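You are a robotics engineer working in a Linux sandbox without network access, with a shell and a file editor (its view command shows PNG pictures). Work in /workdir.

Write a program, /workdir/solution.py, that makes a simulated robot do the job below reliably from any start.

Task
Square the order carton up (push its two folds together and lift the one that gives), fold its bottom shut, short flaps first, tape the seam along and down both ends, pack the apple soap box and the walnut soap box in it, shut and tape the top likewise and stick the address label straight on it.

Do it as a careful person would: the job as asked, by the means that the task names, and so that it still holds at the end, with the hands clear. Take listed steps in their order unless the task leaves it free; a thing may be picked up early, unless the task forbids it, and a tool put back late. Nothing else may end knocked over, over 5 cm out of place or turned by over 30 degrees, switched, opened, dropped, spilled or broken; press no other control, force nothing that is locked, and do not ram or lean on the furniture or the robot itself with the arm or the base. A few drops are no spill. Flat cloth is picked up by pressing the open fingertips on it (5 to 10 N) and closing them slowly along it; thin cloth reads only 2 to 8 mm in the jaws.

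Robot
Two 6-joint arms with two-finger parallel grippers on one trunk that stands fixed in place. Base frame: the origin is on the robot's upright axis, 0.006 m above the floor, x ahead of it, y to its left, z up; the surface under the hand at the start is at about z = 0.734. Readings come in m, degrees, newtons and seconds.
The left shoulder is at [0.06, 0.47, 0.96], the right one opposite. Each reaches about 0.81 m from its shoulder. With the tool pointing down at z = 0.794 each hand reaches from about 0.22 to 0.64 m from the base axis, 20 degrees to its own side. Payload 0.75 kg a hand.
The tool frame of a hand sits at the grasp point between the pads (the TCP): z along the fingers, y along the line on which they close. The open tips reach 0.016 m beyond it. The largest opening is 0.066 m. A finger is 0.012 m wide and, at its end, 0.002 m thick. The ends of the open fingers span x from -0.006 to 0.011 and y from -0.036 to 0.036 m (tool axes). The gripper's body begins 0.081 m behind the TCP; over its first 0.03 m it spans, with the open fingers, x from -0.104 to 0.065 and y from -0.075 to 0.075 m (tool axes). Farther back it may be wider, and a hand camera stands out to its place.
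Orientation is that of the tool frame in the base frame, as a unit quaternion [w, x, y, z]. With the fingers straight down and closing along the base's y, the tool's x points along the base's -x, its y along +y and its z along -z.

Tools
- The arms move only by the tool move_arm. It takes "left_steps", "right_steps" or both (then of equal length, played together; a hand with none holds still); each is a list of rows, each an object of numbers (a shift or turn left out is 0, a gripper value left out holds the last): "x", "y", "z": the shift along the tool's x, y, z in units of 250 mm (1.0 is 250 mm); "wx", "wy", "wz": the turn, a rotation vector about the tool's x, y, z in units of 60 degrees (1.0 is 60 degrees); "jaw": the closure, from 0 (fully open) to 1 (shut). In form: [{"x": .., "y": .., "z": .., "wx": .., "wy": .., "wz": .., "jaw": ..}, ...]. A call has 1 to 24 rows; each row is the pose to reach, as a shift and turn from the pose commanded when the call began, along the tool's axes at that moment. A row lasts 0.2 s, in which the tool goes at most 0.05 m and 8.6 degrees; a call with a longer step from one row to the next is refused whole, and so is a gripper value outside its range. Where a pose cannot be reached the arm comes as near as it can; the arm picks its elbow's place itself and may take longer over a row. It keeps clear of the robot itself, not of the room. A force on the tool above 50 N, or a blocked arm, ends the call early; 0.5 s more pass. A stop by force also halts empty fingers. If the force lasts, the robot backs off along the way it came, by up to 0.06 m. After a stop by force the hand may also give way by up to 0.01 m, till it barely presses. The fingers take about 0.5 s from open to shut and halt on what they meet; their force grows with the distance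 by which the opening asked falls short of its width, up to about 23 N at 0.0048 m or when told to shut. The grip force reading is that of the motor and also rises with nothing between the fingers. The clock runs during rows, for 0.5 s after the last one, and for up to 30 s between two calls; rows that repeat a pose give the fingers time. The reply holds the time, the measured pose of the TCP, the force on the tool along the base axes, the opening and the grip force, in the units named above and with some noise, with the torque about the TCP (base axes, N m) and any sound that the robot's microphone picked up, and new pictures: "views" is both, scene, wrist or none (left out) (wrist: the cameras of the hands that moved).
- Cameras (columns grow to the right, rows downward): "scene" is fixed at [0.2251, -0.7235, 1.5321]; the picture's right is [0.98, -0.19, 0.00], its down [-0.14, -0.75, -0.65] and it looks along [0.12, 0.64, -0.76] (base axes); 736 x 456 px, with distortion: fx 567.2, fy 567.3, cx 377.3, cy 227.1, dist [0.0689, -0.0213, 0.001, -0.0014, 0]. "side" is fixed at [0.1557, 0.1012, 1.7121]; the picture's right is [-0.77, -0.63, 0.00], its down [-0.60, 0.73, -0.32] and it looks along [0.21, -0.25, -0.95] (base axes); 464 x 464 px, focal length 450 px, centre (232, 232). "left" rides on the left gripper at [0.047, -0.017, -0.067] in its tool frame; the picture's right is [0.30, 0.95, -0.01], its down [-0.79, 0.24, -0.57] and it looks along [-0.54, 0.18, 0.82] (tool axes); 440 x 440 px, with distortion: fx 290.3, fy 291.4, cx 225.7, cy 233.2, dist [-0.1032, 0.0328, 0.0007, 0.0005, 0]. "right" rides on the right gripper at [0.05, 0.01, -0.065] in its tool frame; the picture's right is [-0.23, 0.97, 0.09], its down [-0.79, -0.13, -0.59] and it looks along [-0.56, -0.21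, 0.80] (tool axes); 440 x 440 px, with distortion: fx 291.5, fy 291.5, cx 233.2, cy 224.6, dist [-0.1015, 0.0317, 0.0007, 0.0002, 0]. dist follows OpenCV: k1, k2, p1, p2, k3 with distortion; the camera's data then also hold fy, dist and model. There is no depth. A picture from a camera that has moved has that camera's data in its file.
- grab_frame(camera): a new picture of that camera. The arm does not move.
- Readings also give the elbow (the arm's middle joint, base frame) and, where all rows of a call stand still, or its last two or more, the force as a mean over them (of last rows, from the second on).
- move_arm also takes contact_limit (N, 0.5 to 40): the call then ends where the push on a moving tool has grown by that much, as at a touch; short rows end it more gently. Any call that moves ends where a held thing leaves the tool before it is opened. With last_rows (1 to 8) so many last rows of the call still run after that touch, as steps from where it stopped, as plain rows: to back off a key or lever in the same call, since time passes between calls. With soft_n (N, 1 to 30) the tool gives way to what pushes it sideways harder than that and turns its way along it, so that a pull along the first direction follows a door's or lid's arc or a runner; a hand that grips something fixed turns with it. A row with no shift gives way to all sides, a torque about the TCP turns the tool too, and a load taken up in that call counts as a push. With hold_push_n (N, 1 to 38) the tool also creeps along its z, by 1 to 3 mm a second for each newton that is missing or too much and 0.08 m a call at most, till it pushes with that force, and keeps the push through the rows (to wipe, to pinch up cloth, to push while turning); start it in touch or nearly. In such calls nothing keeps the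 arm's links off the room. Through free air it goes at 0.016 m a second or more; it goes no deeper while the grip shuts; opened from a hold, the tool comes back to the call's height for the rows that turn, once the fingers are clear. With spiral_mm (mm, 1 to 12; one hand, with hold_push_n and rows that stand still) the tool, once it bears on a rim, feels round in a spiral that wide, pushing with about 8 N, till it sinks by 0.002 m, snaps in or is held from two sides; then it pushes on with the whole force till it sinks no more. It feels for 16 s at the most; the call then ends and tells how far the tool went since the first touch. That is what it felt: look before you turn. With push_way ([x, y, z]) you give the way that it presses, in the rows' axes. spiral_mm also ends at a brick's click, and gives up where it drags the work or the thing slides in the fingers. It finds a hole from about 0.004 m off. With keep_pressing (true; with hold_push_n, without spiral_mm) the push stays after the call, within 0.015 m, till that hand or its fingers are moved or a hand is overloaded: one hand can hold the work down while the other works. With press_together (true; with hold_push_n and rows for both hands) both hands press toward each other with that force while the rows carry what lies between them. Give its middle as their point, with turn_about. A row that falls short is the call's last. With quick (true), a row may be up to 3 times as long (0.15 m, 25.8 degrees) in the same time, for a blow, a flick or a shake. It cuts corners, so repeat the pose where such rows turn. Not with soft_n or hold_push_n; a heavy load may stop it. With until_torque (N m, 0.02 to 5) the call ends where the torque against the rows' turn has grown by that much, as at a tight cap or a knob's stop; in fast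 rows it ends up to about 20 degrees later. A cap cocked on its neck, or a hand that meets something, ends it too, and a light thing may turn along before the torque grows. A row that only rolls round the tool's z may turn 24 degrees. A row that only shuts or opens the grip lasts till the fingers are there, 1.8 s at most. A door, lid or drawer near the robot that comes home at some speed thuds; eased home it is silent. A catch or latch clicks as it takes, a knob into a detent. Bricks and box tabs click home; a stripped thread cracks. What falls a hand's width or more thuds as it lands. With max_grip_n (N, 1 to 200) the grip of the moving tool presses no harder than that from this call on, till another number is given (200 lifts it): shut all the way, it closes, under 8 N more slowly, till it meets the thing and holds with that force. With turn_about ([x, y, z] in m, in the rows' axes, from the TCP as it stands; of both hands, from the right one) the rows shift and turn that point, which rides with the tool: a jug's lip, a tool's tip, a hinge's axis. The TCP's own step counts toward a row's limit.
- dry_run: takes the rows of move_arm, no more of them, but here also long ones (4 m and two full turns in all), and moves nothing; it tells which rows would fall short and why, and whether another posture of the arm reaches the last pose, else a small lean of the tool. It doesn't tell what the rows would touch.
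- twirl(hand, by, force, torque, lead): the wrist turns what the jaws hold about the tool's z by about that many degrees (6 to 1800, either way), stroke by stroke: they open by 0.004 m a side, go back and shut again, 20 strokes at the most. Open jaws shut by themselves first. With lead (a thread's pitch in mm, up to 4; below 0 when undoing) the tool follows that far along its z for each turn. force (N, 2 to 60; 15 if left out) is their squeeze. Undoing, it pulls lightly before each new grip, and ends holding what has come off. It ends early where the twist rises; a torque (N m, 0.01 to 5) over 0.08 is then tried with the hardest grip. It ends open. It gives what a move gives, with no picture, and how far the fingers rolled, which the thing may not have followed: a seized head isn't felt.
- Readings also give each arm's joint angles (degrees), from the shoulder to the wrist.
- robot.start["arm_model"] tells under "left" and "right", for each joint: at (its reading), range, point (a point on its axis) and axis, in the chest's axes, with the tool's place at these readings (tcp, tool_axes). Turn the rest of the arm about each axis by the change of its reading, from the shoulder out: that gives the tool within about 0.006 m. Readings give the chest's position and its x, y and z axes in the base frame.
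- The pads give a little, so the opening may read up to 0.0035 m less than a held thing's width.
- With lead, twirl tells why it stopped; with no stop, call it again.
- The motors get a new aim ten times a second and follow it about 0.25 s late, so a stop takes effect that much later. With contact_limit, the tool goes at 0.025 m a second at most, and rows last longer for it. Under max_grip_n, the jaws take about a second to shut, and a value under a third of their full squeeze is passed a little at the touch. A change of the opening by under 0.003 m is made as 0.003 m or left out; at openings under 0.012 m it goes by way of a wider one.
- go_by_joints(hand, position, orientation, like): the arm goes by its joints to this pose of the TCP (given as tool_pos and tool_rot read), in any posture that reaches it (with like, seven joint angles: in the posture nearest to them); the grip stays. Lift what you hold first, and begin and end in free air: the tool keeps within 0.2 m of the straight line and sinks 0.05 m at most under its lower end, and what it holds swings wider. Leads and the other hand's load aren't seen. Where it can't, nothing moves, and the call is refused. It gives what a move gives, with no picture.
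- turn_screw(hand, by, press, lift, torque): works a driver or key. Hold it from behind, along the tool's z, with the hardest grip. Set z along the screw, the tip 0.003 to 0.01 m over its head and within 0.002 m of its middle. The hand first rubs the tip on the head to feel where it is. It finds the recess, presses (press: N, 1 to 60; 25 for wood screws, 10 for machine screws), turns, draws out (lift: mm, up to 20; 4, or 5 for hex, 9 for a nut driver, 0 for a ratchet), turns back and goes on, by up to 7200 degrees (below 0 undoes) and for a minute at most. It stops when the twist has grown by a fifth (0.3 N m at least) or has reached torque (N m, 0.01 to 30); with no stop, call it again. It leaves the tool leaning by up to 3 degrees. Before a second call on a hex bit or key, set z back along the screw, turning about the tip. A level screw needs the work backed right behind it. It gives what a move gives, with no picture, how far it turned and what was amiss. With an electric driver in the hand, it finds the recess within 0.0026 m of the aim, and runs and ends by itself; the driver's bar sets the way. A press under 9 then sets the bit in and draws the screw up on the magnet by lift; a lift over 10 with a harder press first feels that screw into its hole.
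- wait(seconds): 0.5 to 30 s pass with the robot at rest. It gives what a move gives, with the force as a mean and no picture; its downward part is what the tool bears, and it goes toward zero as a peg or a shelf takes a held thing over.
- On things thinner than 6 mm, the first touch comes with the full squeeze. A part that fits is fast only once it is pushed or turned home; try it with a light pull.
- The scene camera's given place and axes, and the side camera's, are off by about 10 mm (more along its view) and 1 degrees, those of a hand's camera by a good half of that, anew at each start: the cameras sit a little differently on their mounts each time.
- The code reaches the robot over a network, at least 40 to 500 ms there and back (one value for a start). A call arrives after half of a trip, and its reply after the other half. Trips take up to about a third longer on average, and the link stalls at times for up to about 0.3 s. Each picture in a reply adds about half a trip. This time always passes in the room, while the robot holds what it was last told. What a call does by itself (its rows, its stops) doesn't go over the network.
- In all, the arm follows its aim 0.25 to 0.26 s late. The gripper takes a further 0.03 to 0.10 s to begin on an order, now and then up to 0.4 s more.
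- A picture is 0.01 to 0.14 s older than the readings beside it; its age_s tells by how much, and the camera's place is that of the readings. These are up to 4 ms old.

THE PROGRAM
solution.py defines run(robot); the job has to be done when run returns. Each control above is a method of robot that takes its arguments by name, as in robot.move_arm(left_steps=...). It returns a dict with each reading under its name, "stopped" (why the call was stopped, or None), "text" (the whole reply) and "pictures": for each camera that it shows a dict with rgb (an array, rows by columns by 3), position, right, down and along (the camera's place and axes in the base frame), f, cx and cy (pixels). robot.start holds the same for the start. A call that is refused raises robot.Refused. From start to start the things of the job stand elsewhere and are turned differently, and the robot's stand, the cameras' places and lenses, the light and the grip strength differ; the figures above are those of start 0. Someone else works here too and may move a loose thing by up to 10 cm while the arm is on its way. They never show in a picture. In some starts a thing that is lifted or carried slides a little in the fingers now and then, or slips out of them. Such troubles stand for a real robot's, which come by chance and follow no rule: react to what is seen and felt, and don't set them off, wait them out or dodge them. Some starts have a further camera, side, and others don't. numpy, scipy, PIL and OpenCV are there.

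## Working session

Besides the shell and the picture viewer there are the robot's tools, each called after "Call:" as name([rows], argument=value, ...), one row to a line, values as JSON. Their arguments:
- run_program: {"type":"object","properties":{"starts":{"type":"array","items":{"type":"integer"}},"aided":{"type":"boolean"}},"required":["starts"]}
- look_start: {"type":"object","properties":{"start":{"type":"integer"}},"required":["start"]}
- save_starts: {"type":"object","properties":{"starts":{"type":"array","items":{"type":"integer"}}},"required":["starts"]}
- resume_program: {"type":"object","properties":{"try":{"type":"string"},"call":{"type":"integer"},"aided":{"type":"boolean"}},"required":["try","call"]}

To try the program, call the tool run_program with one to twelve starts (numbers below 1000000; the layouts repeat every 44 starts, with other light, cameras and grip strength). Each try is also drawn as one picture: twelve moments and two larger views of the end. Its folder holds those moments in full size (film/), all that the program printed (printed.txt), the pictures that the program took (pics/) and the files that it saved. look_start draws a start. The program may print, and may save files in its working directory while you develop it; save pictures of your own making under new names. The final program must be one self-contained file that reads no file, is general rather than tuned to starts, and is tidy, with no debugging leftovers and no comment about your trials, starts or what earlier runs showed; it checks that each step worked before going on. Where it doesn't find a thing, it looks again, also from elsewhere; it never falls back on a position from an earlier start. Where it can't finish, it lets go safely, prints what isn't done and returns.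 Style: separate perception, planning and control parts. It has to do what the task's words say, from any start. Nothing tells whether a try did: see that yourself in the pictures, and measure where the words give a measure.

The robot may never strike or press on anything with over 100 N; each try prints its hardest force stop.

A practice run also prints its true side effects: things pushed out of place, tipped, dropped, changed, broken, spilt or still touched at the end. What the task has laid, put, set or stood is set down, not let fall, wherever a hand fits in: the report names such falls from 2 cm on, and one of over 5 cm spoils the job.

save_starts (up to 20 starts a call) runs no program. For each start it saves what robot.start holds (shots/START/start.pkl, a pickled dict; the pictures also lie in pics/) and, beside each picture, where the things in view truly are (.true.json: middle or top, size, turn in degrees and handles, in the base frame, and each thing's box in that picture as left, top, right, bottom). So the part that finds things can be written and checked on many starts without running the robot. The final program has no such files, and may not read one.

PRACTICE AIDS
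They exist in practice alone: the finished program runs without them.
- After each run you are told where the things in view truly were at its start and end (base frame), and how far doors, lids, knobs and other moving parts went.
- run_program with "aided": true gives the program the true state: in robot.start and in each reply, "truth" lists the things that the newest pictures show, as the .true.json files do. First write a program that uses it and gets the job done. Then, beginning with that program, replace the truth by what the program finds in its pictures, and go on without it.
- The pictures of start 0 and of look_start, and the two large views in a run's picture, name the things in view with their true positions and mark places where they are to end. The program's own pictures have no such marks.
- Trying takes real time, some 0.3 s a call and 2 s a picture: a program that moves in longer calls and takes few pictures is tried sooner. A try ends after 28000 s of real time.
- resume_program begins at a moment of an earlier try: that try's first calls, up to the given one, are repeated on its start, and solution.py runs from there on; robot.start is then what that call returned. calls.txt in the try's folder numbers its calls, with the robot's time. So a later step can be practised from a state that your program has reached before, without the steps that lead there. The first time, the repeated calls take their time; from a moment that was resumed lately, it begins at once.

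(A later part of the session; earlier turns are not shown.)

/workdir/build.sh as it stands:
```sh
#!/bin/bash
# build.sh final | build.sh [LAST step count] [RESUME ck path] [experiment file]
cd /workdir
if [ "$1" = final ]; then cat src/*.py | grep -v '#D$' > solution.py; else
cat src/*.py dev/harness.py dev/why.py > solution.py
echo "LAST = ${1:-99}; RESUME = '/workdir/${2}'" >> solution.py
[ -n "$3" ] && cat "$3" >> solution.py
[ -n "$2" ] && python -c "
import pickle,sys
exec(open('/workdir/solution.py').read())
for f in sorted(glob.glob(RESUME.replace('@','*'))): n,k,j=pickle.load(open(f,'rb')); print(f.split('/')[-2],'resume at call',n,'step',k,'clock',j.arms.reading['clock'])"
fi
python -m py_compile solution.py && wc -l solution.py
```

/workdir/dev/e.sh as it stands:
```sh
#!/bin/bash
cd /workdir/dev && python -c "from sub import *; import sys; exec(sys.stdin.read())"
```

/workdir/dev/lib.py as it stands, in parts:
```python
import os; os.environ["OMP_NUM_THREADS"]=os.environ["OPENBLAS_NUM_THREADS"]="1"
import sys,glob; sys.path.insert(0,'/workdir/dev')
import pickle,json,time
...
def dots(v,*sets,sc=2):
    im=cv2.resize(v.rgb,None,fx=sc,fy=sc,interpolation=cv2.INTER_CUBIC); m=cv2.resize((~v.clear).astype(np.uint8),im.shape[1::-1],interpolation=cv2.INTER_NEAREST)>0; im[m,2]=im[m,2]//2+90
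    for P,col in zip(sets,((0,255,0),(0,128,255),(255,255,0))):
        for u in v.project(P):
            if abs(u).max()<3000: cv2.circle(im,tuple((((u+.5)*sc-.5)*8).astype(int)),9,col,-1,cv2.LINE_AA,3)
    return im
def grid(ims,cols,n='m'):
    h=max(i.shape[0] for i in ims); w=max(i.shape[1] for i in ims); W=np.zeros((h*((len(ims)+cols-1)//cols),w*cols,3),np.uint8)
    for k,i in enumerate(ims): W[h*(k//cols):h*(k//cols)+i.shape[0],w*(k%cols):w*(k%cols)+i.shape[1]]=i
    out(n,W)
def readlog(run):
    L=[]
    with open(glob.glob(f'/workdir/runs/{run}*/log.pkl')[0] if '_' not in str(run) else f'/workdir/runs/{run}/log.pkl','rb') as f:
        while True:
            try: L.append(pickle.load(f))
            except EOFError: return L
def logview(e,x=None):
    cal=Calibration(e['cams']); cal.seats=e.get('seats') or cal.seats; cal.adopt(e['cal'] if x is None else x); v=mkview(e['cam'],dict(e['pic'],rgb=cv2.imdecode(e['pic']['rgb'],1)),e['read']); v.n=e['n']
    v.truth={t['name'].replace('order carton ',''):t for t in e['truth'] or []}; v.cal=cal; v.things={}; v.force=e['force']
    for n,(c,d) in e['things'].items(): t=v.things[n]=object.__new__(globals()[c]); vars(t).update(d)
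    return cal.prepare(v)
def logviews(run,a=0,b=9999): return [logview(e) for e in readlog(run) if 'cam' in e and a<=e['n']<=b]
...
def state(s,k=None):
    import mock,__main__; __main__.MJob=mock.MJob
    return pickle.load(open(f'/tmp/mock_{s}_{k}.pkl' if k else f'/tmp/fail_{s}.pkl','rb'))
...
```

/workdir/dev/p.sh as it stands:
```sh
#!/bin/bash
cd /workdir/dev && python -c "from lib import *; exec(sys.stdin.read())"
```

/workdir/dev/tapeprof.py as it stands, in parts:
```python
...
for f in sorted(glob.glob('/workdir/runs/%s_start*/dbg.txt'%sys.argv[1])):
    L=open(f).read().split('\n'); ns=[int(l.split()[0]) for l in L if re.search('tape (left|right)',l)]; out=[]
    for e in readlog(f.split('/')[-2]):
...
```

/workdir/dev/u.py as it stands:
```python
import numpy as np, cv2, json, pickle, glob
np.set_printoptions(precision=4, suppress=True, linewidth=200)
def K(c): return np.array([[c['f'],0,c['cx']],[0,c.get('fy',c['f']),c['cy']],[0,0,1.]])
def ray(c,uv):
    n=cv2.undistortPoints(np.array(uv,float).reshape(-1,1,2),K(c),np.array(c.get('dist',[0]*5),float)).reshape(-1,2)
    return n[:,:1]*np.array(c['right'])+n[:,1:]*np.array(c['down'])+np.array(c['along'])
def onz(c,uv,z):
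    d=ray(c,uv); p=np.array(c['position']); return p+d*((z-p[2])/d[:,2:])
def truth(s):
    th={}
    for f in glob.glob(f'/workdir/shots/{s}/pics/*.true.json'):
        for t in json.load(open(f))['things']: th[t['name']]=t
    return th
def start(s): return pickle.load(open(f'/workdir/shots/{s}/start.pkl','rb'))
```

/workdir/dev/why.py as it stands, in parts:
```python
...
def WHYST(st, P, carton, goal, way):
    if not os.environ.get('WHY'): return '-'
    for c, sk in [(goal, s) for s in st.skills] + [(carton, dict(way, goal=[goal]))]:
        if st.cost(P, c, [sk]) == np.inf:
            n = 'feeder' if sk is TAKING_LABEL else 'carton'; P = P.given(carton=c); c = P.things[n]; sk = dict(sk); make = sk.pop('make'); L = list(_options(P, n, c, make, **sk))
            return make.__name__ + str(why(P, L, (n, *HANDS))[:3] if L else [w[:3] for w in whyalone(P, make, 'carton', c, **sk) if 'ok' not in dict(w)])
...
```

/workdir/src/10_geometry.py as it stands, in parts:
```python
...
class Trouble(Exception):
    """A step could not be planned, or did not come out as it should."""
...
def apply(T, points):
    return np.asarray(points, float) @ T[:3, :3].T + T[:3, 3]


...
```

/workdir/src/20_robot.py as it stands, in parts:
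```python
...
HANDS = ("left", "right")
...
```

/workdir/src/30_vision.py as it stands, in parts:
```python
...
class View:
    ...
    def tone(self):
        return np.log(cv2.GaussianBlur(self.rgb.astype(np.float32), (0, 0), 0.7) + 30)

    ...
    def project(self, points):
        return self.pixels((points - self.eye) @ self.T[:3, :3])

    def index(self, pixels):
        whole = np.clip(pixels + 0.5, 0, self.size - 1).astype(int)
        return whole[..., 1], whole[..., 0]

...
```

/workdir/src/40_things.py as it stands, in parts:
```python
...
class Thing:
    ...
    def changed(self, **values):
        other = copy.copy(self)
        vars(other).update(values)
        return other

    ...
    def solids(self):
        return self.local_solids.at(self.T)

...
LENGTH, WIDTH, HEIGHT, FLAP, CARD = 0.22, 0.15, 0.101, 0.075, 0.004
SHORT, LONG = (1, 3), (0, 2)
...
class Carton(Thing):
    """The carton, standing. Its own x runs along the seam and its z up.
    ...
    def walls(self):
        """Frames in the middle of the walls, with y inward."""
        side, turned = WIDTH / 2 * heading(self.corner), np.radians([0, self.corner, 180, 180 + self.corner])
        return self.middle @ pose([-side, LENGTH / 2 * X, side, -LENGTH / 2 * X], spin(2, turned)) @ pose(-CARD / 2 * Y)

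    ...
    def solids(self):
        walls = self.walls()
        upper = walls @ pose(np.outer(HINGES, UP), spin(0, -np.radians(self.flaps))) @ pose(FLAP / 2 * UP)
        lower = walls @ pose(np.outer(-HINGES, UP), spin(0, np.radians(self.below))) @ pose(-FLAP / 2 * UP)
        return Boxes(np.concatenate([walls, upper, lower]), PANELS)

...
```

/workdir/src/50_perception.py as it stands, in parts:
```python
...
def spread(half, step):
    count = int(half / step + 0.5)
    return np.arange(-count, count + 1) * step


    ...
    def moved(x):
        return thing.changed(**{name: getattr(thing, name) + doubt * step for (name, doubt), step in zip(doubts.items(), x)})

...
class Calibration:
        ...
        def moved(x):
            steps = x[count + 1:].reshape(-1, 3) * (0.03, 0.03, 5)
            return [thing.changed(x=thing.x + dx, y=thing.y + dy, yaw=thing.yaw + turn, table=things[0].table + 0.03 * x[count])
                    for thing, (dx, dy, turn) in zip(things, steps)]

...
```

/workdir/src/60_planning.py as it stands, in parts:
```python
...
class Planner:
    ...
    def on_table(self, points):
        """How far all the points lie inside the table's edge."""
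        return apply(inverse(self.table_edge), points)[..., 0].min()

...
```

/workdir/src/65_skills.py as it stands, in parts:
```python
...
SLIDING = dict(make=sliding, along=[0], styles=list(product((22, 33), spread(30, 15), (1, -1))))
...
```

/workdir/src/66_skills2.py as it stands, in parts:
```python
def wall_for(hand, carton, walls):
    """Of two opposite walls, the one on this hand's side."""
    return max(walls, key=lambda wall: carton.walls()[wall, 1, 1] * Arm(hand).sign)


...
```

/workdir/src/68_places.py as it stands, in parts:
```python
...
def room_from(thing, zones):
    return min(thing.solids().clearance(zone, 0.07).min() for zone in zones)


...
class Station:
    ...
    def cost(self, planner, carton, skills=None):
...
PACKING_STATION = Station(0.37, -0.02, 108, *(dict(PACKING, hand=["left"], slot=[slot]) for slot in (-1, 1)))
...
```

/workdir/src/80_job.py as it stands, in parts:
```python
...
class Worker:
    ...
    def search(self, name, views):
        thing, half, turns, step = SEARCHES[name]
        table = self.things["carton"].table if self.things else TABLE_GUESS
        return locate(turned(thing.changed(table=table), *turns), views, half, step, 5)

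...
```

```bash
cd /workdir/dev && cat > /tmp/tp2.py <<'EOF'
import sys; sys.path.insert(0,'/workdir/dev')
from lib import *
import glob,re
rows=[]
for f in sorted(glob.glob('/workdir/runs/1[01]*_start*/dbg.txt')):
    L=open(f).read().split('\n'); ns=[int(l.split()[0]) for l in L if re.search('tape (left|right)',l)]
    if not ns: continue
    for e in readlog(f.split('/')[-2]):
        if 'cam' in e and e['n'] in ns:
            v=logview(e); c=Carton(0,0,0,0); vars(c).update(e['things']['carton'][1]); w=c.walls()[wall_for(e['cam'],c,SHORT)]
            S=[]
            for zs in ((0.02,0.024,0.028,0.032),(0.038,0.041,0.044)):
                t=[np.median(v.tone[v.index(v.project(apply(w,list(product(p,[-CARD/2],zs)))))],0) for p in ((-0.008,0,0.008),(-0.05,-0.04,0.04,0.05))]
                S.append((t[0]-t[1])@(1,-1,-.3))
            rows.append((round(S[1],3),round(S[0],3),f.split('/')[-2],e['cam'],e['n']))
rows.sort()
print(len(rows))
for r in rows[:14]: print(r)
EOF
python /tmp/tp2.py
```

```text
129
(np.float64(-0.004), np.float64(0.413), '100_start104', 'left', 331)
(np.float64(0.011), np.float64(0.33), '100_start109', 'left', 335)
(np.float64(0.012), np.float64(0.067), '110_start144', 'right', 354)
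(np.float64(0.012), np.float64(0.238), '107_start119', 'left', 345)
(np.float64(0.078), np.float64(0.176), '100_start109', 'right', 340)
(np.float64(0.084), np.float64(0.102), '107_start125', 'right', 375)
(np.float64(0.093), np.float64(0.113), '107_start125', 'right', 377)
(np.float64(0.112), np.float64(0.102), '110_start132', 'right', 443)
(np.float64(0.13), np.float64(0.128), '107_start125', 'right', 462)
(np.float64(0.14), np.float64(0.126), '107_start125', 'right', 373)
(np.float64(0.141), np.float64(0.168), '104_start108', 'right', 357)
(np.float64(0.156), np.float64(0.242), '110_start158', 'right', 636)
(np.float64(0.159), np.float64(0.183), '110_start158', 'right', 360)
(np.float64(0.165), np.float64(0.199), '100_start105', 'right', 379)
```

```bash
cd /workdir && dev/p.sh <<'EOF'
ims=[]
for run,n in (('110_start144',354),('100_start109',340),('107_start125',375)):
    v=logviews(run,n,n)[0]; c=v.things['carton']; w=c.walls()[wall_for(v.name,c,SHORT)]
    P=apply(w,list(product((-0.05,-0.04,-0.008,0,0.008,0.04,0.05),[-CARD/2],(0.02,0.032,0.038,0.044))))
    v.rgb=np.clip(v.rgb*1.6,0,255).astype(np.uint8)
    ims.append(dots(v,P,sc=1))
grid(ims,3)
EOF
```

```text
(no output)
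```

View /workdir/pics/m.png

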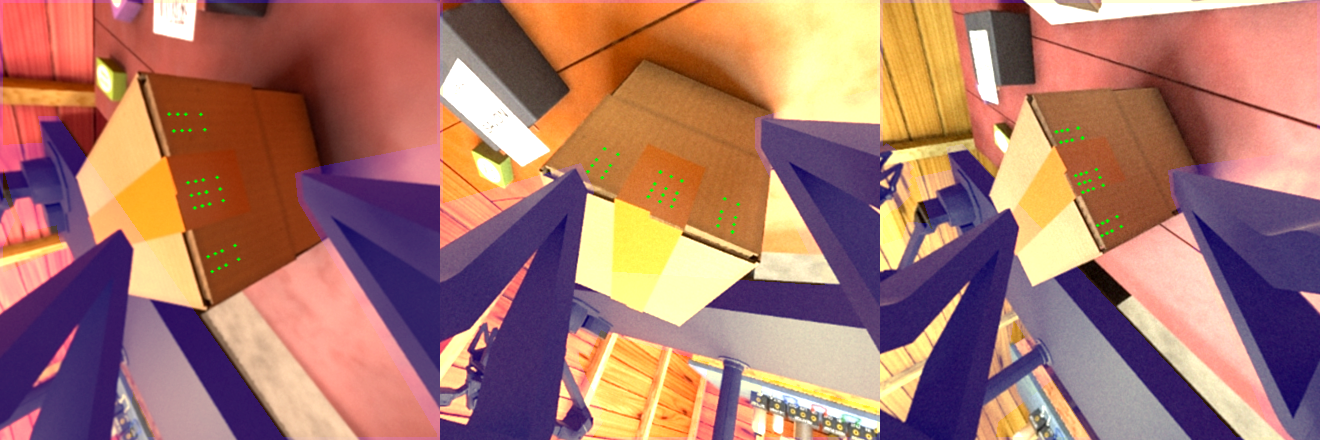

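```bash
cd /workdir && grep -n "taped" src/*.py; grep -h "snap" runs/1{00,04,07,10}_start*/dbg.txt | sed 's/^[0-9]* [0-9]*s//' | sort | uniq -c
```

```text
src/40_things.py:62:    corner, below, flap0, flap1, flap2, flap3, taped = 90.0, 0.0, 0.0, 0.0, 0.0, 0.0, False
src/40_things.py:100:        bend = np.where((level == 1) & (rim[:, 2] == 1) & self.taped, 0, 90.0)
src/50_perception.py:103:    if thing.taped or thing.below:
src/50_perception.py:108:    found = locate(variants, views, (half, half), step, 3, corner=5, **{f"flap{k}": 4 for k in range(4) if not thing.taped})
src/50_perception.py:109:    if flaps_known or thing.taped or isinstance(thing, LyingCarton) or convincing(found, views) and not wide:
src/85_steps.py:275:        self.things["carton"] = carton.folded().changed(taped=True)
src/85_steps.py:290:        if not self.things["carton"].taped:
src/85_steps.py:302:            self.things["carton"] = self.things["carton"].changed(taped=False)
src/90_run.py:21:    print("The carton is packed, taped and labelled.")
     10  !  rip, rip, snap, rip
      1  !  rip, snap
      6  !  rip, snap, rip
      3  !  rip, snap, rip, snap, rip
     40  !  snap
      3  !  snap, rip
     12  !  snap, rip, snap
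     10  !  snap, rip, snap, rip, snap
```

```bash
cd /workdir && sed -n 56,125p src/40_things.py; sed -n 96,137p src/50_perception.py
```

```text
    """

    tint = (-0.36, -0.08), (-0.62, -0.16), (3.9, 9)
    edges = [Outline.box(half, 0.0105) for half in PANELS]
    local_outline = Outline.joined(edges)
    panel_of = np.repeat(np.arange(12), [len(e.points) for e in edges])
    corner, below, flap0, flap1, flap2, flap3, taped = 90.0, 0.0, 0.0, 0.0, 0.0, 0.0, False

    def folded(self, flaps=SHORT + LONG, angle=90.0):
        return self.changed(**{f"flap{k}": angle for k in flaps})

    @property
    def flaps(self):
        return np.array([self.flap0, self.flap1, self.flap2, self.flap3])

    @property
    def middle(self):
        """The frame in the middle of the four walls."""
        return self.T @ pose((HEIGHT / 2 + (CARD / 2 if self.below else FLAP)) * UP)

    def walls(self):
        """Frames in the middle of the walls, with y inward."""
        side, turned = WIDTH / 2 * heading(self.corner), np.radians([0, self.corner, 180, 180 + self.corner])
        return self.middle @ pose([-side, LENGTH / 2 * X, side, -LENGTH / 2 * X], spin(2, turned)) @ pose(-CARD / 2 * Y)

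    def hinges(self):
        """Frames in the middle of the upper flaps' creases, with x along them and y inward."""
        return self.walls() @ pose(np.outer(HINGES, UP))

    def sides(self):
        """Where the left and the right pad take it to slide it."""
        return apply(self.middle, np.outer((1, -1), (LENGTH / 2 + CARD) * X) + 0.032 * UP)

    def solids(self):
        walls = self.walls()
        upper = walls @ pose(np.outer(HINGES, UP), spin(0, -np.radians(self.flaps))) @ pose(FLAP / 2 * UP)
        lower = walls @ pose(np.outer(-HINGES, UP), spin(0, np.radians(self.below))) @ pose(-FLAP / 2 * UP)
        return Boxes(np.concatenate([walls, upper, lower]), PANELS)

    def outline(self):
        """The panels' edges; where one panel runs on flat into the next, the edge faces nowhere."""
        T, local = self.solids().T[self.panel_of], self.local_outline
        R = np.swapaxes(T[:, :3, :3], 1, 2)
        rim, wall, level = local.faces.sum(1), self.panel_of % 4, self.panel_of // 4
        bend = np.where((level == 1) & (rim[:, 2] == 1) & self.taped, 0, 90.0)
        bend = np.where(rim[:, 2] == np.choose(level, [1, -1, 9]), abs(self.flaps[wall]), bend)
        bend = np.where(rim[:, 2] == np.choose(level, [-1, 9, 1]), self.below, bend)
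        bend = np.where((level == 0) & (rim[:, 0] == (-1) ** wall), self.corner, bend)
        return Outline((local.points[:, None] @ R)[:, 0] + T[:, :3, 3], (local.along[:, None] @ R)[:, 0],
                       local.faces @ R * (bend > 20)[:, None, None])


class LyingCarton(Carton):
    """The carton lying on wall 0, flat or opened up. x and y tell where that wall's middle is, and yaw points to the
    fold that lifts. Its "upper" flaps are the bottom's."""

    corner = 2.0

    @property
    def middle(self):
        return self.T @ pose(CARD * UP, spin(0, np.pi / 2)) @ pose(WIDTH / 2 * heading(self.corner))

    def sides(self):
        return apply(self.T, [(-LENGTH / 2, 0, 0.002), (LENGTH / 2 + WIDTH, 0, 0.006)])


class Unexplored(Thing):
    """The space that things may fill, as long as they have not been found."""

    local_solids = Boxes.spanning((0.2, 1, -1, 1, 0, 0.09), (0.6, 1, -0.7, 0.4, 0, 0.29))
def follow(thing, views, wide, flaps_known=False):
    """Find a thing again close to where it is expected (0), in a wide area round that (1), or lying any way in a wider one (2)."""
    half, step, turns = ((0.02, 0.005, (6, 3)), (0.14, 0.009, (42, 6)), (0.3, 0.009, (90 if isinstance(thing, Carton) else 176, 8)))[wide]
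    if isinstance(thing, Soap) and wide:
        turns = 84, 12
    if not isinstance(thing, Carton) or thing.corner < 5 and wide < 2:
        return locate(turned(thing, *turns), views, (half, half), step, 3)
    if thing.taped or thing.below:
        corners = [thing.corner]
    else:
        corners = np.arange(2, 125, 11.0) if wide else np.maximum(thing.corner + spread(12, 6), 2)
    variants = [variant.changed(corner=corner) for variant in turned(thing, *turns) for corner in corners]
    found = locate(variants, views, (half, half), step, 3, corner=5, **{f"flap{k}": 4 for k in range(4) if not thing.taped})
    if flaps_known or thing.taped or isinstance(thing, LyingCarton) or convincing(found, views) and not wide:
        return found
    return follow(with_flaps_found(found, LONG + SHORT, views), views, 0, True)


def with_flaps_found(carton, flaps, views):
    """The carton with these flaps at the angles that the views show, whatever was expected."""
    for k in flaps:
        carton = max((carton.folded([k], angle) for angle in np.arange(-10.0, 125, 2.5)),
                     key=lambda other: evidence(other, views) - 0.1 * abs(other.flaps - carton.flaps).sum())
    return carton


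def convincing(thing, views):
    """Do the views together bear the thing out well enough, or does a hand's view do so beyond doubt?"""
    def shown(views, least):
        share, count = agreement(thing, views)
        return share > least and count > 35 and resemblance(thing, views) >= thing.tinted

    return shown(views, 0.47) or any(shown([view], 0.75) for view in views if view.name in HANDS)


def lies_in(carton, tint, view):
    """Does a view from above show this tint on the carton's floor, in places that differ in hue from the card?"""
    floor = apply(carton.T, list(product(spread(0.1, 0.004), spread(0.072, 0.004), [0.038])))
    tones, (alike, _) = view.tone[view.index(view.project(floor))], view.likeness(floor, tint)
    off_hue = tones @ unit(np.cross([1, 1, 1], np.median(tones, 0)))
    D("  packed", alike[abs(off_hue) > 0.075].sum())  #D
    return alike[abs(off_hue) > 0.075].sum() > 20
```

```bash
cd /workdir && dev/e.sh <<'EOF'
sub(85,'''            if "snap" in self.arms.heard and phase in (2, 3) or "rip" not in self.arms.heard:
''','''            at_first, snapped, _ = self.arms.heard.partition("snap")
            if "rip" not in at_first or snapped and phase in (2, 3):
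''')
sub(85,'changed(taped=True)','changed(strips=carton.strips + 1)')
sub(85,'''    def shut(self):
        if not self.things["carton"].taped:
''','''    def is_taped(self):
        """Where the pictures leave a doubt, it takes a second strip that is heard to run off in one piece."""
        strips = self.things["carton"].strips
        return strips > 1 or strips and all(map(self.sees_tape, HANDS))

    def shut(self):
        while not self.is_taped():
''')
sub(85,'''        if not all(map(self.sees_tape, HANDS)):
            self.things["carton"] = self.things["carton"].changed(taped=False)
            raise Trouble("the tape doesn't run down both ends")
''','')
sub(40,'''flap3, taped = 90.0, 0.0, 0.0, 0.0, 0.0, 0.0, False''','''flap3 = 90.0, 0.0, 0.0, 0.0, 0.0, 0.0
    strips = 0  # of tape, on the upper flaps''')
sub(40,'& self.taped,','& (self.strips > 0),')
sub(50,'if thing.taped or thing.below','if thing.strips or thing.below')
sub(50,'if not thing.taped})','if not thing.strips})')
sub(50,'or thing.taped or isinstance','or thing.strips or isinstance')
EOF
grep -n "taped" src/*.py dev/*.py | grep -v final_111; sed -n 48,57p src/40_things.py; for s in 43 3011 5036; do cat runs/111_start$s/printed.txt; done; sed -n 1,60p dev/mock.py
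```

```text
src/85_steps.py:290:    def is_taped(self):
src/85_steps.py:296:        while not self.is_taped():
src/90_run.py:21:    print("The carton is packed, taped and labelled.")
PANELS = np.array([(w / 2, CARD / 2, h) for w, h in zip(WALLS, HINGES)] + [(w / 2 - 0.003, CARD / 2, FLAP / 2) for w in WALLS] * 2)


class Carton(Thing):
    """The carton, standing. Its own x runs along the seam and its z up.

    Walls 0 to 3 face -y, +x, +y and -x. corner is the angle between walls (90 when square), flap0 to flap3 tell how
    far the upper flaps are folded in, and below how far the lower ones are (0, or 90 when shut).
    """

Trouble: no place to work on the carton
The carton is packed, taped and labelled.
Trouble: no place to work on the carton
The carton is packed, taped and labelled.
Trouble: no place to work on the carton
The carton is packed, taped and labelled.
from mockbot import *
from multiprocessing import Pool
import traceback,lib
LL=pickle.load(open('/workdir/dev/layouts.pkl','rb'))
class MJob(Job):
    def look(s,*h,**k): return []
    def view(s,c,*a,**k): return Job.view(s,c,*a,**k) if a else None
    def track(s,name,*h,**e): s.things[name]=s.things[name].changed(**e); return s.things[name]
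    def survey(s):
        for n in SEARCHES: s.things[n]=SEARCHES[n][0].changed(**dict(zip(('x','y','yaw','table'),LL[s.s][n])))
        s.planner.table_edge=pose((min(t.solids().corners()[...,0].min() for t in s.things.values())-.01,0,0)); s.park(*HANDS)
exec(open('/workdir/dev/mock_more.py').read())
def one(a):
    s,first,last=a; L=[]; t0=time.time(); lib.D=lambda *x:L.append(' '.join(str(list(y.values()) if isinstance(y,dict) else np.round(y,2) if isinstance(y,(float,list,np.ndarray)) else y) for y in x))
    if first:
        try: j=pickle.load(open(f'/tmp/mock_{s}_{first}.pkl','rb'))
        except FileNotFoundError: return f'{s} no state'
    else: j=MJob(Bot(s)); j.s=s
    j.carried=getattr(j,"carried",{})
    try:
        for k,(w,step) in list(enumerate(j.steps()))[first:last]:
            import os
            if os.path.exists(f'/tmp/mock_{s}_{k+1}.pkl'): os.remove(f'/tmp/mock_{s}_{k+1}.pkl')
            step(); pickle.dump(j,open(f'/tmp/mock_{s}_{k+1}.pkl','wb'))
    except Trouble as e: L.append('TROUBLE %d '%k+str(e)); pickle.dump(j,open(f'/tmp/fail_{s}.pkl','wb'))
    except Exception: L.append(traceback.format_exc())
    if os.environ.get('G'): L=[l for l in L if re.search(os.environ['G']+'|TROUBLE|Trace',l)]
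    return f'{s:2d} {j.robot.d["clock"]:.0f}s cpu{time.time()-t0:.0f} '+' | '.join(L).replace("'","").replace('np.float64','')
if __name__=='__main__':
    import os; first,last=map(int,sys.argv[1:3])
    for r in Pool(2).imap(one,[(s,first,last) for s in (list(map(int,sys.argv[3:])) or range(40))]): print(r)
```

```bash
cd /workdir && head -3 runs/111_start43/calls.txt | cut -c1-200; python - <<'EOF'
import re
for s in (43,3011,5036):
    L=[l for l in open(f'/workdir/runs/111_start{s}/calls.txt')]
    prev=0; out=[]
    for l in L:
        m=re.search(r'(\d+)\D+?([\d.]+) s',l)
        if not m: continue
        n,t=int(m.group(1)),float(m.group(2))
        if t-prev>8: out.append((n,round(t),round(t-prev)))
        prev=t
    print(s,len(L),out)
EOF
```

```text
1 1.6 s go_by_joints
2 2.5 s go_by_joints
3 5.7 s move_arm
43 702 [(45, 102, 12), (57, 147, 27), (130, 257, 11), (157, 326, 15), (339, 666, 10), (362, 706, 11), (383, 762, 17)]
3011 694 [(44, 106, 12), (58, 145, 11), (68, 177, 15), (125, 270, 10), (155, 346, 13), (196, 426, 8), (336, 705, 12), (359, 745, 9), (379, 782, 16), (428, 893, 10), (536, 1083, 9)]
5036 736 [(49, 134, 12), (61, 175, 13), (73, 217, 16), (150, 349, 11), (202, 471, 15), (393, 888, 9), (414, 931, 11)]
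```

```bash
cd /workdir && sed -n 334,392p runs/111_start43/calls.txt | awk '{printf "%s:%s:%s ", $1,$2,substr($4,1,4)}'; echo; ls runs/111_start43/pics | grep png | sed -n '150,215p' | tr '\n' ' '; grep -n "def best_on" -A 12 src/60_planning.py; grep -n "def furniture" -A 22 src/60_planning.py
```

```text
334:644.5:go_b 335:650.0:move 336:650.1:grab 337:655.6:move 338:656.4:go_b 339:666.1:move 340:669.9:move 341:670.0:grab 342:670.3:grab 343:670.5:grab 344:670.6:grab 345:672.2:move 346:673.4:move 347:674.2:move 348:675.0:move 349:676.7:move 350:677.5:move 351:678.4:move 352:679.3:move 353:684.7:move 354:687.8:move 355:689.0:move 356:690.0:move 357:694.1:move 358:694.2:grab 359:694.4:grab 360:694.6:grab 361:694.8:grab 362:705.7:move 363:710.0:move 364:714.0:move 365:714.2:grab 366:714.4:grab 367:714.5:grab 368:714.7:grab 369:716.8:move 370:717.7:move 371:718.7:move 372:721.8:move 373:723.4:move 374:728.9:move 375:734.3:move 376:737.5:move 377:742.5:move 378:744.8:move 379:744.9:grab 380:745.1:grab 381:745.3:grab 382:745.5:grab 383:762.5:move 384:765.0:move 385:767.4:move 386:772.8:move 387:773.6:go_b 388:778.1:move 389:778.9:go_b 390:779.0:grab 391:779.2:grab 392:780.7:grab 
456_scene.png 457_side.png 467_left.png 469_scene.png 470_side.png 471_left.png 478_scene.png 479_side.png 489_left.png 492_scene.png 493_side.png 494_left.png 495_right.png 507_scene.png 508_side.png 509_left.png 510_right.png 513_scene.png 514_side.png 515_left.png 516_right.png 530_scene.png 531_side.png 532_left.png 533_right.png 536_scene.png 537_side.png 538_left.png 539_right.png 552_scene.png 553_side.png 554_left.png 555_right.png 558_scene.png 559_side.png 560_left.png 561_right.png 574_scene.png 575_side.png 576_left.png 577_right.png 581_scene.png 582_side.png 583_right.png 597_left.png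 598_scene.png 599_side.png 601_scene.png 602_side.png 603_left.png 609_scene.png 610_side.png 611_left.png 642_scene.png 643_side.png 645_left.png 650_right.png 654_scene.png 655_side.png 658_scene.png 659_side.png 660_left.png 673_scene.png 674_side.png 677_right.png 678_scene.png 193:    def best_on(self, name, thing, margin=0.005, **skill):
194-        """The best motion on a thing, if there is one, given that a hand that isn't needed is out of the way."""
195-        return self.best(self.options(name, thing, **skill), (name, *HANDS), margin)
196-
197-    def choose(self, purpose, motions, without=(), margin=0.005):
198-        motion = self.best(motions, without, margin)
199-        if not motion:
200-            raise Trouble("no way to " + purpose)
201-        return motion
202-
203-    def swept(self, motion, work=True):
204-        """The space that arms and work take up, key by key."""
205-        arms = zip(motion.hands, motion.q, motion.gaps().T)
122:    def furniture(self, without=()):
123-        return sum((thing.solids() for name, thing in self.things.items() if name not in without), STAND + ROOM_WALLS)
124-
125-    def obstacles(self, moving, without=()):
126-        table = Boxes.spanning((0, 1, -1.2, 1, 0.5, self.things["carton"].table))
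127-        return sum((self.arms.boxes(hand) for hand in HANDS if hand not in (*moving, *without)), self.furniture(without) + table)
128-
129-    def postures(self, motion):
130-        """Choose how each wrist is bent. Gives the cost of that, which is infinite where the arm can't follow."""
131-        T, total = motion.series("T"), 0.0
132-        motion.q = []
133-        for k, hand in enumerate(motion.hands):
134-            both = [self.arms.models[hand].backward(T[:, k], flipped) for flipped in (False, True)]
135-            costs = [np.inf, np.inf]
136-            for flipped, q in enumerate(both):
137-                room, jump = headroom(q).min(), abs(np.diff(q, axis=0)).max(initial=0)
138-                if room > 3 and jump < 0.9:
139-                    travel = np.linalg.norm((q[0] - self.arms.goal[hand]) * JOINT_COST)
140-                    failures = sum(np.linalg.norm((q - at) * JOINT_COST, axis=1).min() < 0.3 for arm, at in self.arms.stuck if arm == hand)
141-                    costs[flipped] = 0.05 * max(15 - room, 0) + max(jump - 0.5, 0) + 0.15 * travel + failures
142-            flipped = int(costs[1] < costs[0])
143-            motion.q.append(both[flipped])
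144-            total += min(costs)
```

```bash
cd /workdir && ./build.sh && cat dev/mock_more.py | head -40; cat dev/why.py; cd dev && G='turn the|slid' timeout 550 python mock.py 0 8 19 20
```

```text
2896 solution.py
Arms.pose=Arms.target
def _grip(s,hand,force=200):
    s.follow({hand: [(s.goal[hand], 0.0, s.force[hand])] * 6}); return .022 if force==200 and hand=='right' else .053 if force<20 else .001
MJob.holds=lambda *a:True
MJob.notice_changes=lambda s:False
lib.with_flaps_found=lambda c,f,v:c
lib.follow=lambda t,v,wide:t
MJob.measure_gun=lambda s:s.look_at("left", apply(s.held.changed(tool=s.arms.pose("right")).T, Gun.roll), (0.25,0.34),0.15, unit(-seam_of(s.things["carton"])[1] - 0.75 * s.held.changed(tool=s.arms.pose("right")).T[:3, 2] - 0.7 * UP))
MJob.views=[]
lib.STEP=[0]
def _packed(s,name): s.look_at("left", s.things["carton"].place, (0.3, 0.36), 0.04); return True
MJob.packed=_packed
def _ml(s,bend):
    T = s.arms.load["left"].at(s.arms.pose("left")).T[0]; s.look_at("right", T[:3, 3], (0.2, 0.3), 0.15, unit(-T[:3, 2] - UP))
MJob.measure_label=_ml
lib.convincing=lambda *a:True
def _ta(s,name,motion,**e):
    t=Job.track_after(s,name,motion,**e); r=np.random.default_rng(s.s+int(os.environ.get('R',0))*100+int(s.robot.d['clock']))
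    if motion.make is squaring: t=t.moved(r.uniform(.02,.075)*t.T[:3,0],r.normal(-1,1)).changed(corner=86)
    else: t=t.moved(r.normal(0,.003,2),r.normal(0,1))
    s.things[name]=t; return t
MJob.track_after=_ta
lib.shows_tape=lambda *a:True
from collections import Counter
PARTS = 'motor rail d405 bracket cam'.split()
def why1(P, m, without=(), margin=0.005):
    if not np.isfinite(P.postures(m)):
        for k, h in enumerate(m.hands):
            qs = [P.arms.models[h].backward(m.series('T')[:, k], f) for f in (0, 1)]; q = max(qs, key=lambda q: (headroom(q) > 3).sum()); r = headroom(q); i = r.argmin()
            if r[i] <= 3: return h[0] + (' reach' if not np.isfinite(q[i]).all() or q[i, 2] < .48 else ' j%d' % np.minimum(q[i] - LIMITS[:, 0], LIMITS[:, 1] - q[i]).argmin()) + ' p%d' % m.keys[i].phase
        return 'jump'
    obs = {n: t.solids() for n, t in P.things.items() if n not in without}; obs.update(stand=STAND, room=ROOM_WALLS, around=m.around); g = m.gaps(); W = []
    for k, h in enumerate(m.hands):
        ld = m.load.get(h, P.arms.load[h]); l0 = Boxes() if len(m.keys[0].work.half) else ld; whole, body = (P.arms.models[h].boxes(m.q[k], g[:, k], t, ld if t else l0) for t in (1, 0)); W.append(whole)
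        for n, o, b, mg in [(n, o, whole, margin) for n, o in obs.items()] + [('table', Boxes.spanning((0, 1, -1.2, 1, 0.5, P.things["carton"].table)), body, margin), ('work', m.work(), body, 0)] + [(o, P.arms.boxes(o), body, margin) for o in HANDS if o not in (*m.hands, *without)]:
            c = b.clearance(o)
            if c.min() < mg:
                j = np.argmin([b[i:i + 1].clearance(o).min() for i in range(len(b.half))]); nf = 8 if b is whole else 4
                return '%s %s-%s p%d' % (h[0], (PARTS + ['finger'] * nf + ['load'] * len((ld if b is whole else l0).half) + ['upper'] * 2 + ['fore'] * 3 + ['wrist'])[j], n, m.keys[c.argmin()].phase)
    if len(W) == 2 and W[0].clearance(W[1]).min() - .005 < margin: return 'arms p%d' % m.keys[W[0].clearance(W[1]).argmin()].phase
    for n, o in obs.items():
        c = m.work().clearance(o, .03)
        if c.min() < min(.008, c[0] - .002): return 'work-%s p%d' % (n, m.keys[c.argmin()].phase)
    return 'ok'
def why(P, motions, without=(), margin=0.005): return Counter(why1(P, m, without, margin) for m in motions).most_common(30)
_choose = Planner.choose
def choose(s, purpose, motions, without=(), margin=0.005):
    motions = list(motions)
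    try: return _choose(s, purpose, motions, without, margin)
    except Trouble: D('WHY', purpose, str(why(s, motions[::len(motions) // 150 + 1], without, margin)[:5])); raise
Planner.choose = choose
_options = Planner.options
def whyalone(P, make, name, thing, styles, **c): return [why(P, alternatives(make, thing, styles=[{h: s} for s in styles], **{k: v[:2] for k, v in c.items()}), (name, *HANDS)) for h in HANDS]
def options(s, name, thing, make, **c):
    L = list(_options(s, name, thing, make, **c))
    if not L and 'styles' in c and sys._getframe(1).f_code.co_name == 'reach': D('WHY alone', str([w[:4] for w in whyalone(s, make, name, thing, **c)]))
    return L
Planner.options = options
def WHYST(st, P, carton, goal, way):
    if not os.environ.get('WHY'): return '-'
    for c, sk in [(goal, s) for s in st.skills] + [(carton, dict(way, goal=[goal]))]:
        if st.cost(P, c, [sk]) == np.inf:
            n = 'feeder' if sk is TAKING_LABEL else 'carton'; P = P.given(carton=c); c = P.things[n]; sk = dict(sk); make = sk.pop('make'); L = list(_options(P, n, c, make, **sk))
            return make.__name__ + str(why(P, L, (n, *HANDS))[:3] if L else [w[:3] for w in whyalone(P, make, 'carton', c, **sk) if 'ok' not in dict(w)])
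_route = Planner.route
def route(s, hand, goal, gap, **k):
    try: return _route(s, hand, goal, gap, **k)
    except Trouble:
        for q in (s.arms.goal[hand], goal):
            b = s.arms.models[hand].boxes(q, gap, load=s.arms.load[hand]); obs = {n: t.solids() for n, t in s.things.items()}; obs.update(stand=STAND, other=s.arms.boxes(OTHER[hand]))
            D('WHY route', np.degrees(q).round(), str({n: round(float(b.clearance(o)), 3) for n, o in obs.items() if b.clearance(o) < .04}))
        if os.environ.get('WHY'): pickle.dump((s, hand, goal, gap), open('/tmp/route.pkl', 'wb'))
        raise
Planner.route = route
19 508s cpu36 turn the carton [{left: (180, 9, 9), right: (0, 9, -9)}, 0.15, 90, 0] 1.17 | slid [ 0.42 -0.1 ] 138.0 err [2.64 5.18] -1.66 | slid [ 0.36 -0.06] 100.0 err [-4.25 -2.07] 1.21 | turn the carton [{left: (320, -9, 9), right: (0, -9, 9)}, 0.21, -180] 2.26
20 519s cpu38 turn the carton [{left: (140, 9, 9), right: (320, 9, -9)}, 0.21, 90, 0] 1.3 | slid [ 0.39 -0.1 ] 138.0 err [-4.42  4.35] 1.14 | slid [ 0.36 -0.06] 100.0 err [-6.88  1.74] -0.17 | turn the carton [{left: (320, -9, 9), right: (0, -9, 9)}, 0.21, -180] 1.99
```

```bash
cd /workdir && grep -n "def sliding" -A 32 src/65_skills.py; grep -n "^SLIDING" -A2 src/*.py; WHY=1 dev/p.sh <<'EOF'
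for s in (19,20):
    j=state(s,7); P=j.planner; c=j.things['carton']; f=j.things['feeder']
    print(s,c.place,c.yaw,'feeder',f.place,f.yaw,j.nudged,room_from(c,[f.solids()]), P.on_table(c.walls()[:, :3, 3]))
    for dx in spread(.03,.01):
        print('%.2f'%dx,[ '%.1f'%PACKING_STATION.cost(P,c.moved((dx,dy))) for dy in spread(.04,.01)])
    for d in ((.01,0),(0,.01),(0,-.01),(-.01,0),(0,-.02),(0,.02)):
        k=c.moved(d); print(d,WHYST(PACKING_STATION,P,k,k,SLIDING),'|', WHYST(PACKING_STATION,P,k,c,SLIDING))
EOF
```

```text
59:def sliding(carton, styles, along, goal):
60-    """The outer pads take the carton between them by its sides, and bring it to the goal just clear of the table, on
61-    which a fingertip would jam.
62-
63-    A hand's style is its lean outward, its tilt along the side and its roll. Phases: down beside it; over; off.
64-    """
65-    flat, spots = isinstance(carton, LyingCarton), dict(zip(HANDS, carton.sides() + along * carton.T[:3, 1]))
66-    leftward, above = seam_of(carton)[1], 0.05 if flat else 0.022 + (carton.solids().corners() - spots["left"])[..., 2].max()
67-    touch, outward, cost = [], np.outer([-Arm(hand).sign for hand in styles], leftward), goal.cost + 3 * abs(along)
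68-    for (hand, (lean, tilt, roll)), out in zip(styles.items(), outward):
69-        R = rotation(out * cos(lean) - UP * sin(lean) if flat else out, Arm(hand).sign * tilt) @ axes(leaning(out, lean), roll * out)
70-        touch.append(tool_at(spots[hand] + 0.004 * abs(sin(tilt)) * UP, R, roll * OPEN / 2))
71-        cost += (0.06 if flat and hand == "right" else 0.01) * (lean - 16) + 0.015 * abs(tilt)
72-    move, squeeze = goal.T @ inverse(carton.T), 6 if flat else 8
73-    motion = Motion(styles, shifted(touch, (0.009 if flat else 0.013) * outward + above * UP), OPEN, carton.solids(), cost=cost)
74-    motion.by((0.004 - above) * UP, step=0.01).then().by(-0.004 * UP, rows=2).to(shifted(touch, 0.008 * flat * leftward), rows=5)
75-    motion.to(force=-squeeze * outward, rows=4).by(0.012 * UP, step=0.003)
76-    outward = outward @ move[:3, :3].T
77-    motion.to(shifted(move @ touch, 0.012 * UP), force=-squeeze * outward, step=0.007, turn=2, carry=True).then()
78-    return motion.by(-0.009 * UP, step=0.003).to(force=0, rows=4).by(0.012 * outward + 0.003 * UP, rows=3).by(above * UP)
79-
80-
81-SLIDING = dict(make=sliding, along=[0], styles=list(product((22, 33), spread(30, 15), (1, -1))))
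82-SLIDING_FLAT = dict(make=sliding, along=(0, -0.1, 0.1), styles=list(product((16, 30, 42), (0, -20, 20, 40), (1, -1))))
83-
84-
85-def softness(carton):
86-    """A cost for pushing the folds together along a line so far from the right shoulder that its joints give much."""
87-    return 22 * max(abs((carton.place - Arm("right").shoulder) @ carton.T[:3, 1]) - 0.345, 0)
88-
89-
90-def squaring(carton, along, lean, swing, roll, raised=0.0):
91-    """The left fingertips stop the one fold while a pad of the right hand pushes the other toward it and lifts it.
src/65_skills.py:81:SLIDING = dict(make=sliding, along=[0], styles=list(product((22, 33), spread(30, 15), (1, -1))))
src/65_skills.py:82:SLIDING_FLAT = dict(make=sliding, along=(0, -0.1, 0.1), styles=list(product((16, 30, 42), (0, -20, 20, 40), (1, -1))))
src/65_skills.py-83-
src/65_skills.py-84-
19 [ 0.345 -0.02   0.731] 108.0 feeder [0.509 0.124 0.731] -99.0 False 0.030266535364660313 0.014267022009903207
-0.03 ['4.1', '3.8', '3.5', '3.3', '3.2', '3.1', '3.1', '3.0', '3.0']
-0.02 ['4.2', '3.9', '3.6', '3.4', '3.2', '3.1', '3.1', '3.0', '3.0']
-0.01 ['4.3', '4.0', '3.7', '3.4', '3.3', '3.1', '3.1', '3.0', '3.0']
0.00 ['4.4', '4.1', '3.8', '3.5', '3.3', '3.2', '3.1', '3.1', '3.0']
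0.01 ['4.5', '4.2', '3.9', '3.7', '3.4', '3.3', '3.1', '3.1', '3.0']
0.02 ['4.7', '4.3', '4.0', '3.8', '3.5', '3.3', '3.2', '3.1', '3.1']
0.03 ['inf', '4.5', '4.2', '3.9', '3.6', '3.4', '3.2', '3.1', '3.1']
(0.01, 0) sliding[[('l cam-work p1', 11), ('l finger-work p1', 6), ('l cam-work p2', 3)], [('r cam-work p1', 11), ('r finger-work p1', 6), ('r cam-work p2', 3)]] | sliding[[('l cam-work p1', 13), ('l finger-work p1', 6), ('l cam-work p2', 1)], [('r cam-work p1', 14), ('r finger-work p1', 6)]]
(0, 0.01) sliding[[('l cam-work p1', 12), ('l finger-work p1', 6), ('l cam-work p2', 2)], [('r cam-work p1', 12), ('r finger-work p1', 6), ('r cam-work p2', 2)]] | sliding[[('l cam-work p1', 13), ('l finger-work p1', 6), ('l cam-work p2', 1)], [('r cam-work p1', 12), ('r finger-work p1', 6), ('r cam-work p2', 2)]]
(0, -0.01) sliding[[('l cam-work p1', 11), ('l finger-work p1', 6), ('l cam-work p2', 3)], [('r cam-work p1', 11), ('r finger-work p1', 6), ('r cam-work p2', 3)]] | sliding[[('l cam-work p1', 13), ('l finger-work p1', 6), ('l cam-work p2', 1)], [('r cam-work p1', 13), ('r finger-work p1', 6), ('r cam-work p2', 1)]]
(-0.01, 0) sliding[[('l cam-work p1', 13), ('l finger-work p1', 6), ('l cam-work p2', 1)], [('r cam-work p1', 13), ('r finger-work p1', 6), ('r cam-work p2', 1)]] | sliding[[('l cam-work p1', 14), ('l finger-work p1', 6)], [('r cam-work p1', 14), ('r finger-work p1', 6)]]
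(0, -0.02) sliding[[('l cam-work p1', 13), ('l finger-work p1', 6), ('l cam-work p2', 1)], [('r cam-work p1', 11), ('r finger-work p1', 6), ('r cam-work p2', 3)]] | sliding[[('l cam-work p1', 13), ('l finger-work p1', 6), ('l cam-work p2', 1)], [('r cam-work p1', 11), ('r finger-work p1', 6), ('r cam-work p2', 3)]]
(0, 0.02) sliding[[('l cam-work p1', 11), ('l finger-work p1', 6), ('l cam-work p2', 3)], [('r cam-work p1', 11), ('r finger-work p1', 6), ('r cam-work p2', 3)]] | sliding[[('l cam-work p1', 13), ('l finger-work p1', 6), ('l cam-work p2', 1)], [('r cam-work p1', 12), ('r finger-work p1', 6), ('r cam-work p2', 2)]]
20 [ 0.37  -0.02   0.742] 108.0 feeder [0.55  0.07  0.742] -111.0 False 0.031584412766050556 0.16626864824527315
-0.03 ['4.2', '3.9', '3.6', '3.4', '3.3', '3.1', '3.1', '3.1', '3.0']
-0.02 ['4.3', '4.0', '3.8', '3.5', '3.3', '3.2', '3.1', '3.1', '3.0']
-0.01 ['4.5', '4.2', '3.9', '3.6', '3.4', '3.2', '3.1', '3.1', '3.0']
0.00 ['inf', '4.3', '4.0', '3.7', '3.4', '3.3', '3.2', '3.1', '3.1']
0.01 ['inf', '4.4', '4.1', '3.8', '3.6', '3.4', '3.2', '3.1', '3.1']
0.02 ['inf', '4.7', '4.3', '4.0', '3.7', '3.4', '3.3', '3.1', '3.1']
0.03 ['inf', 'inf', '4.5', '4.1', '3.8', '3.6', '3.4', '3.2', '3.1']
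(0.01, 0) sliding[[('l cam-work p1', 12), ('l finger-work p1', 6), ('l cam-work p2', 2)], [('r cam-work p1', 12), ('r finger-work p1', 6), ('r cam-work p2', 2)]] | sliding[[('l cam-work p1', 13), ('l finger-work p1', 6), ('l cam-work p2', 1)], [('r cam-work p1', 13), ('r finger-work p1', 6), ('r cam-work p2', 1)]]
(0, 0.01) sliding[[('l cam-work p1', 12), ('l finger-work p1', 6), ('l cam-work p2', 2)], [('r cam-work p1', 11), ('r finger-work p1', 6), ('r cam-work p2', 3)]] | sliding[[('l cam-work p1', 13), ('l finger-work p1', 6), ('l cam-work p2', 1)], [('r cam-work p1', 12), ('r finger-work p1', 6), ('r cam-work p2', 2)]]
(0, -0.01) sliding[[('l cam-work p1', 14), ('l finger-work p1', 6)], [('r cam-work p1', 14), ('r finger-work p1', 6)]] | sliding[[('l cam-work p1', 12), ('l finger-work p1', 6), ('l cam-work p2', 2)], [('r cam-work p1', 12), ('r finger-work p1', 6), ('r cam-work p2', 2)]]
(-0.01, 0) sliding[[('l cam-work p1', 12), ('l finger-work p1', 6), ('l cam-work p2', 2)], [('r cam-work p1', 13), ('r finger-work p1', 6), ('r cam-work p2', 1)]] | sliding[[('l cam-work p1', 13), ('l finger-work p1', 6), ('l cam-work p2', 1)], [('r cam-work p1', 13), ('r finger-work p1', 6), ('r cam-work p2', 1)]]
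(0, -0.02) sliding[[('l cam-work p1', 13), ('l finger-work p1', 6), ('l cam-work p2', 1)], [('r cam-work p1', 11), ('r finger-work p1', 6), ('r cam-work p2', 3)]] | sliding[[('l cam-work p1', 13), ('l finger-work p1', 6), ('l cam-work p2', 1)], [('r cam-work p1', 12), ('r finger-work p1', 6), ('r cam-work p2', 2)]]
(0, 0.02) sliding[[('l cam-work p1', 13), ('l finger-work p1', 6), ('l cam-work p2', 1)], [('r cam-work p1', 14), ('r finger-work p1', 6)]] | sliding[[('l cam-work p1', 13), ('l finger-work p1', 6), ('l cam-work p2', 1)], [('r cam-work p1', 13), ('r finger-work p1', 6), ('r cam-work p2', 1)]]
```

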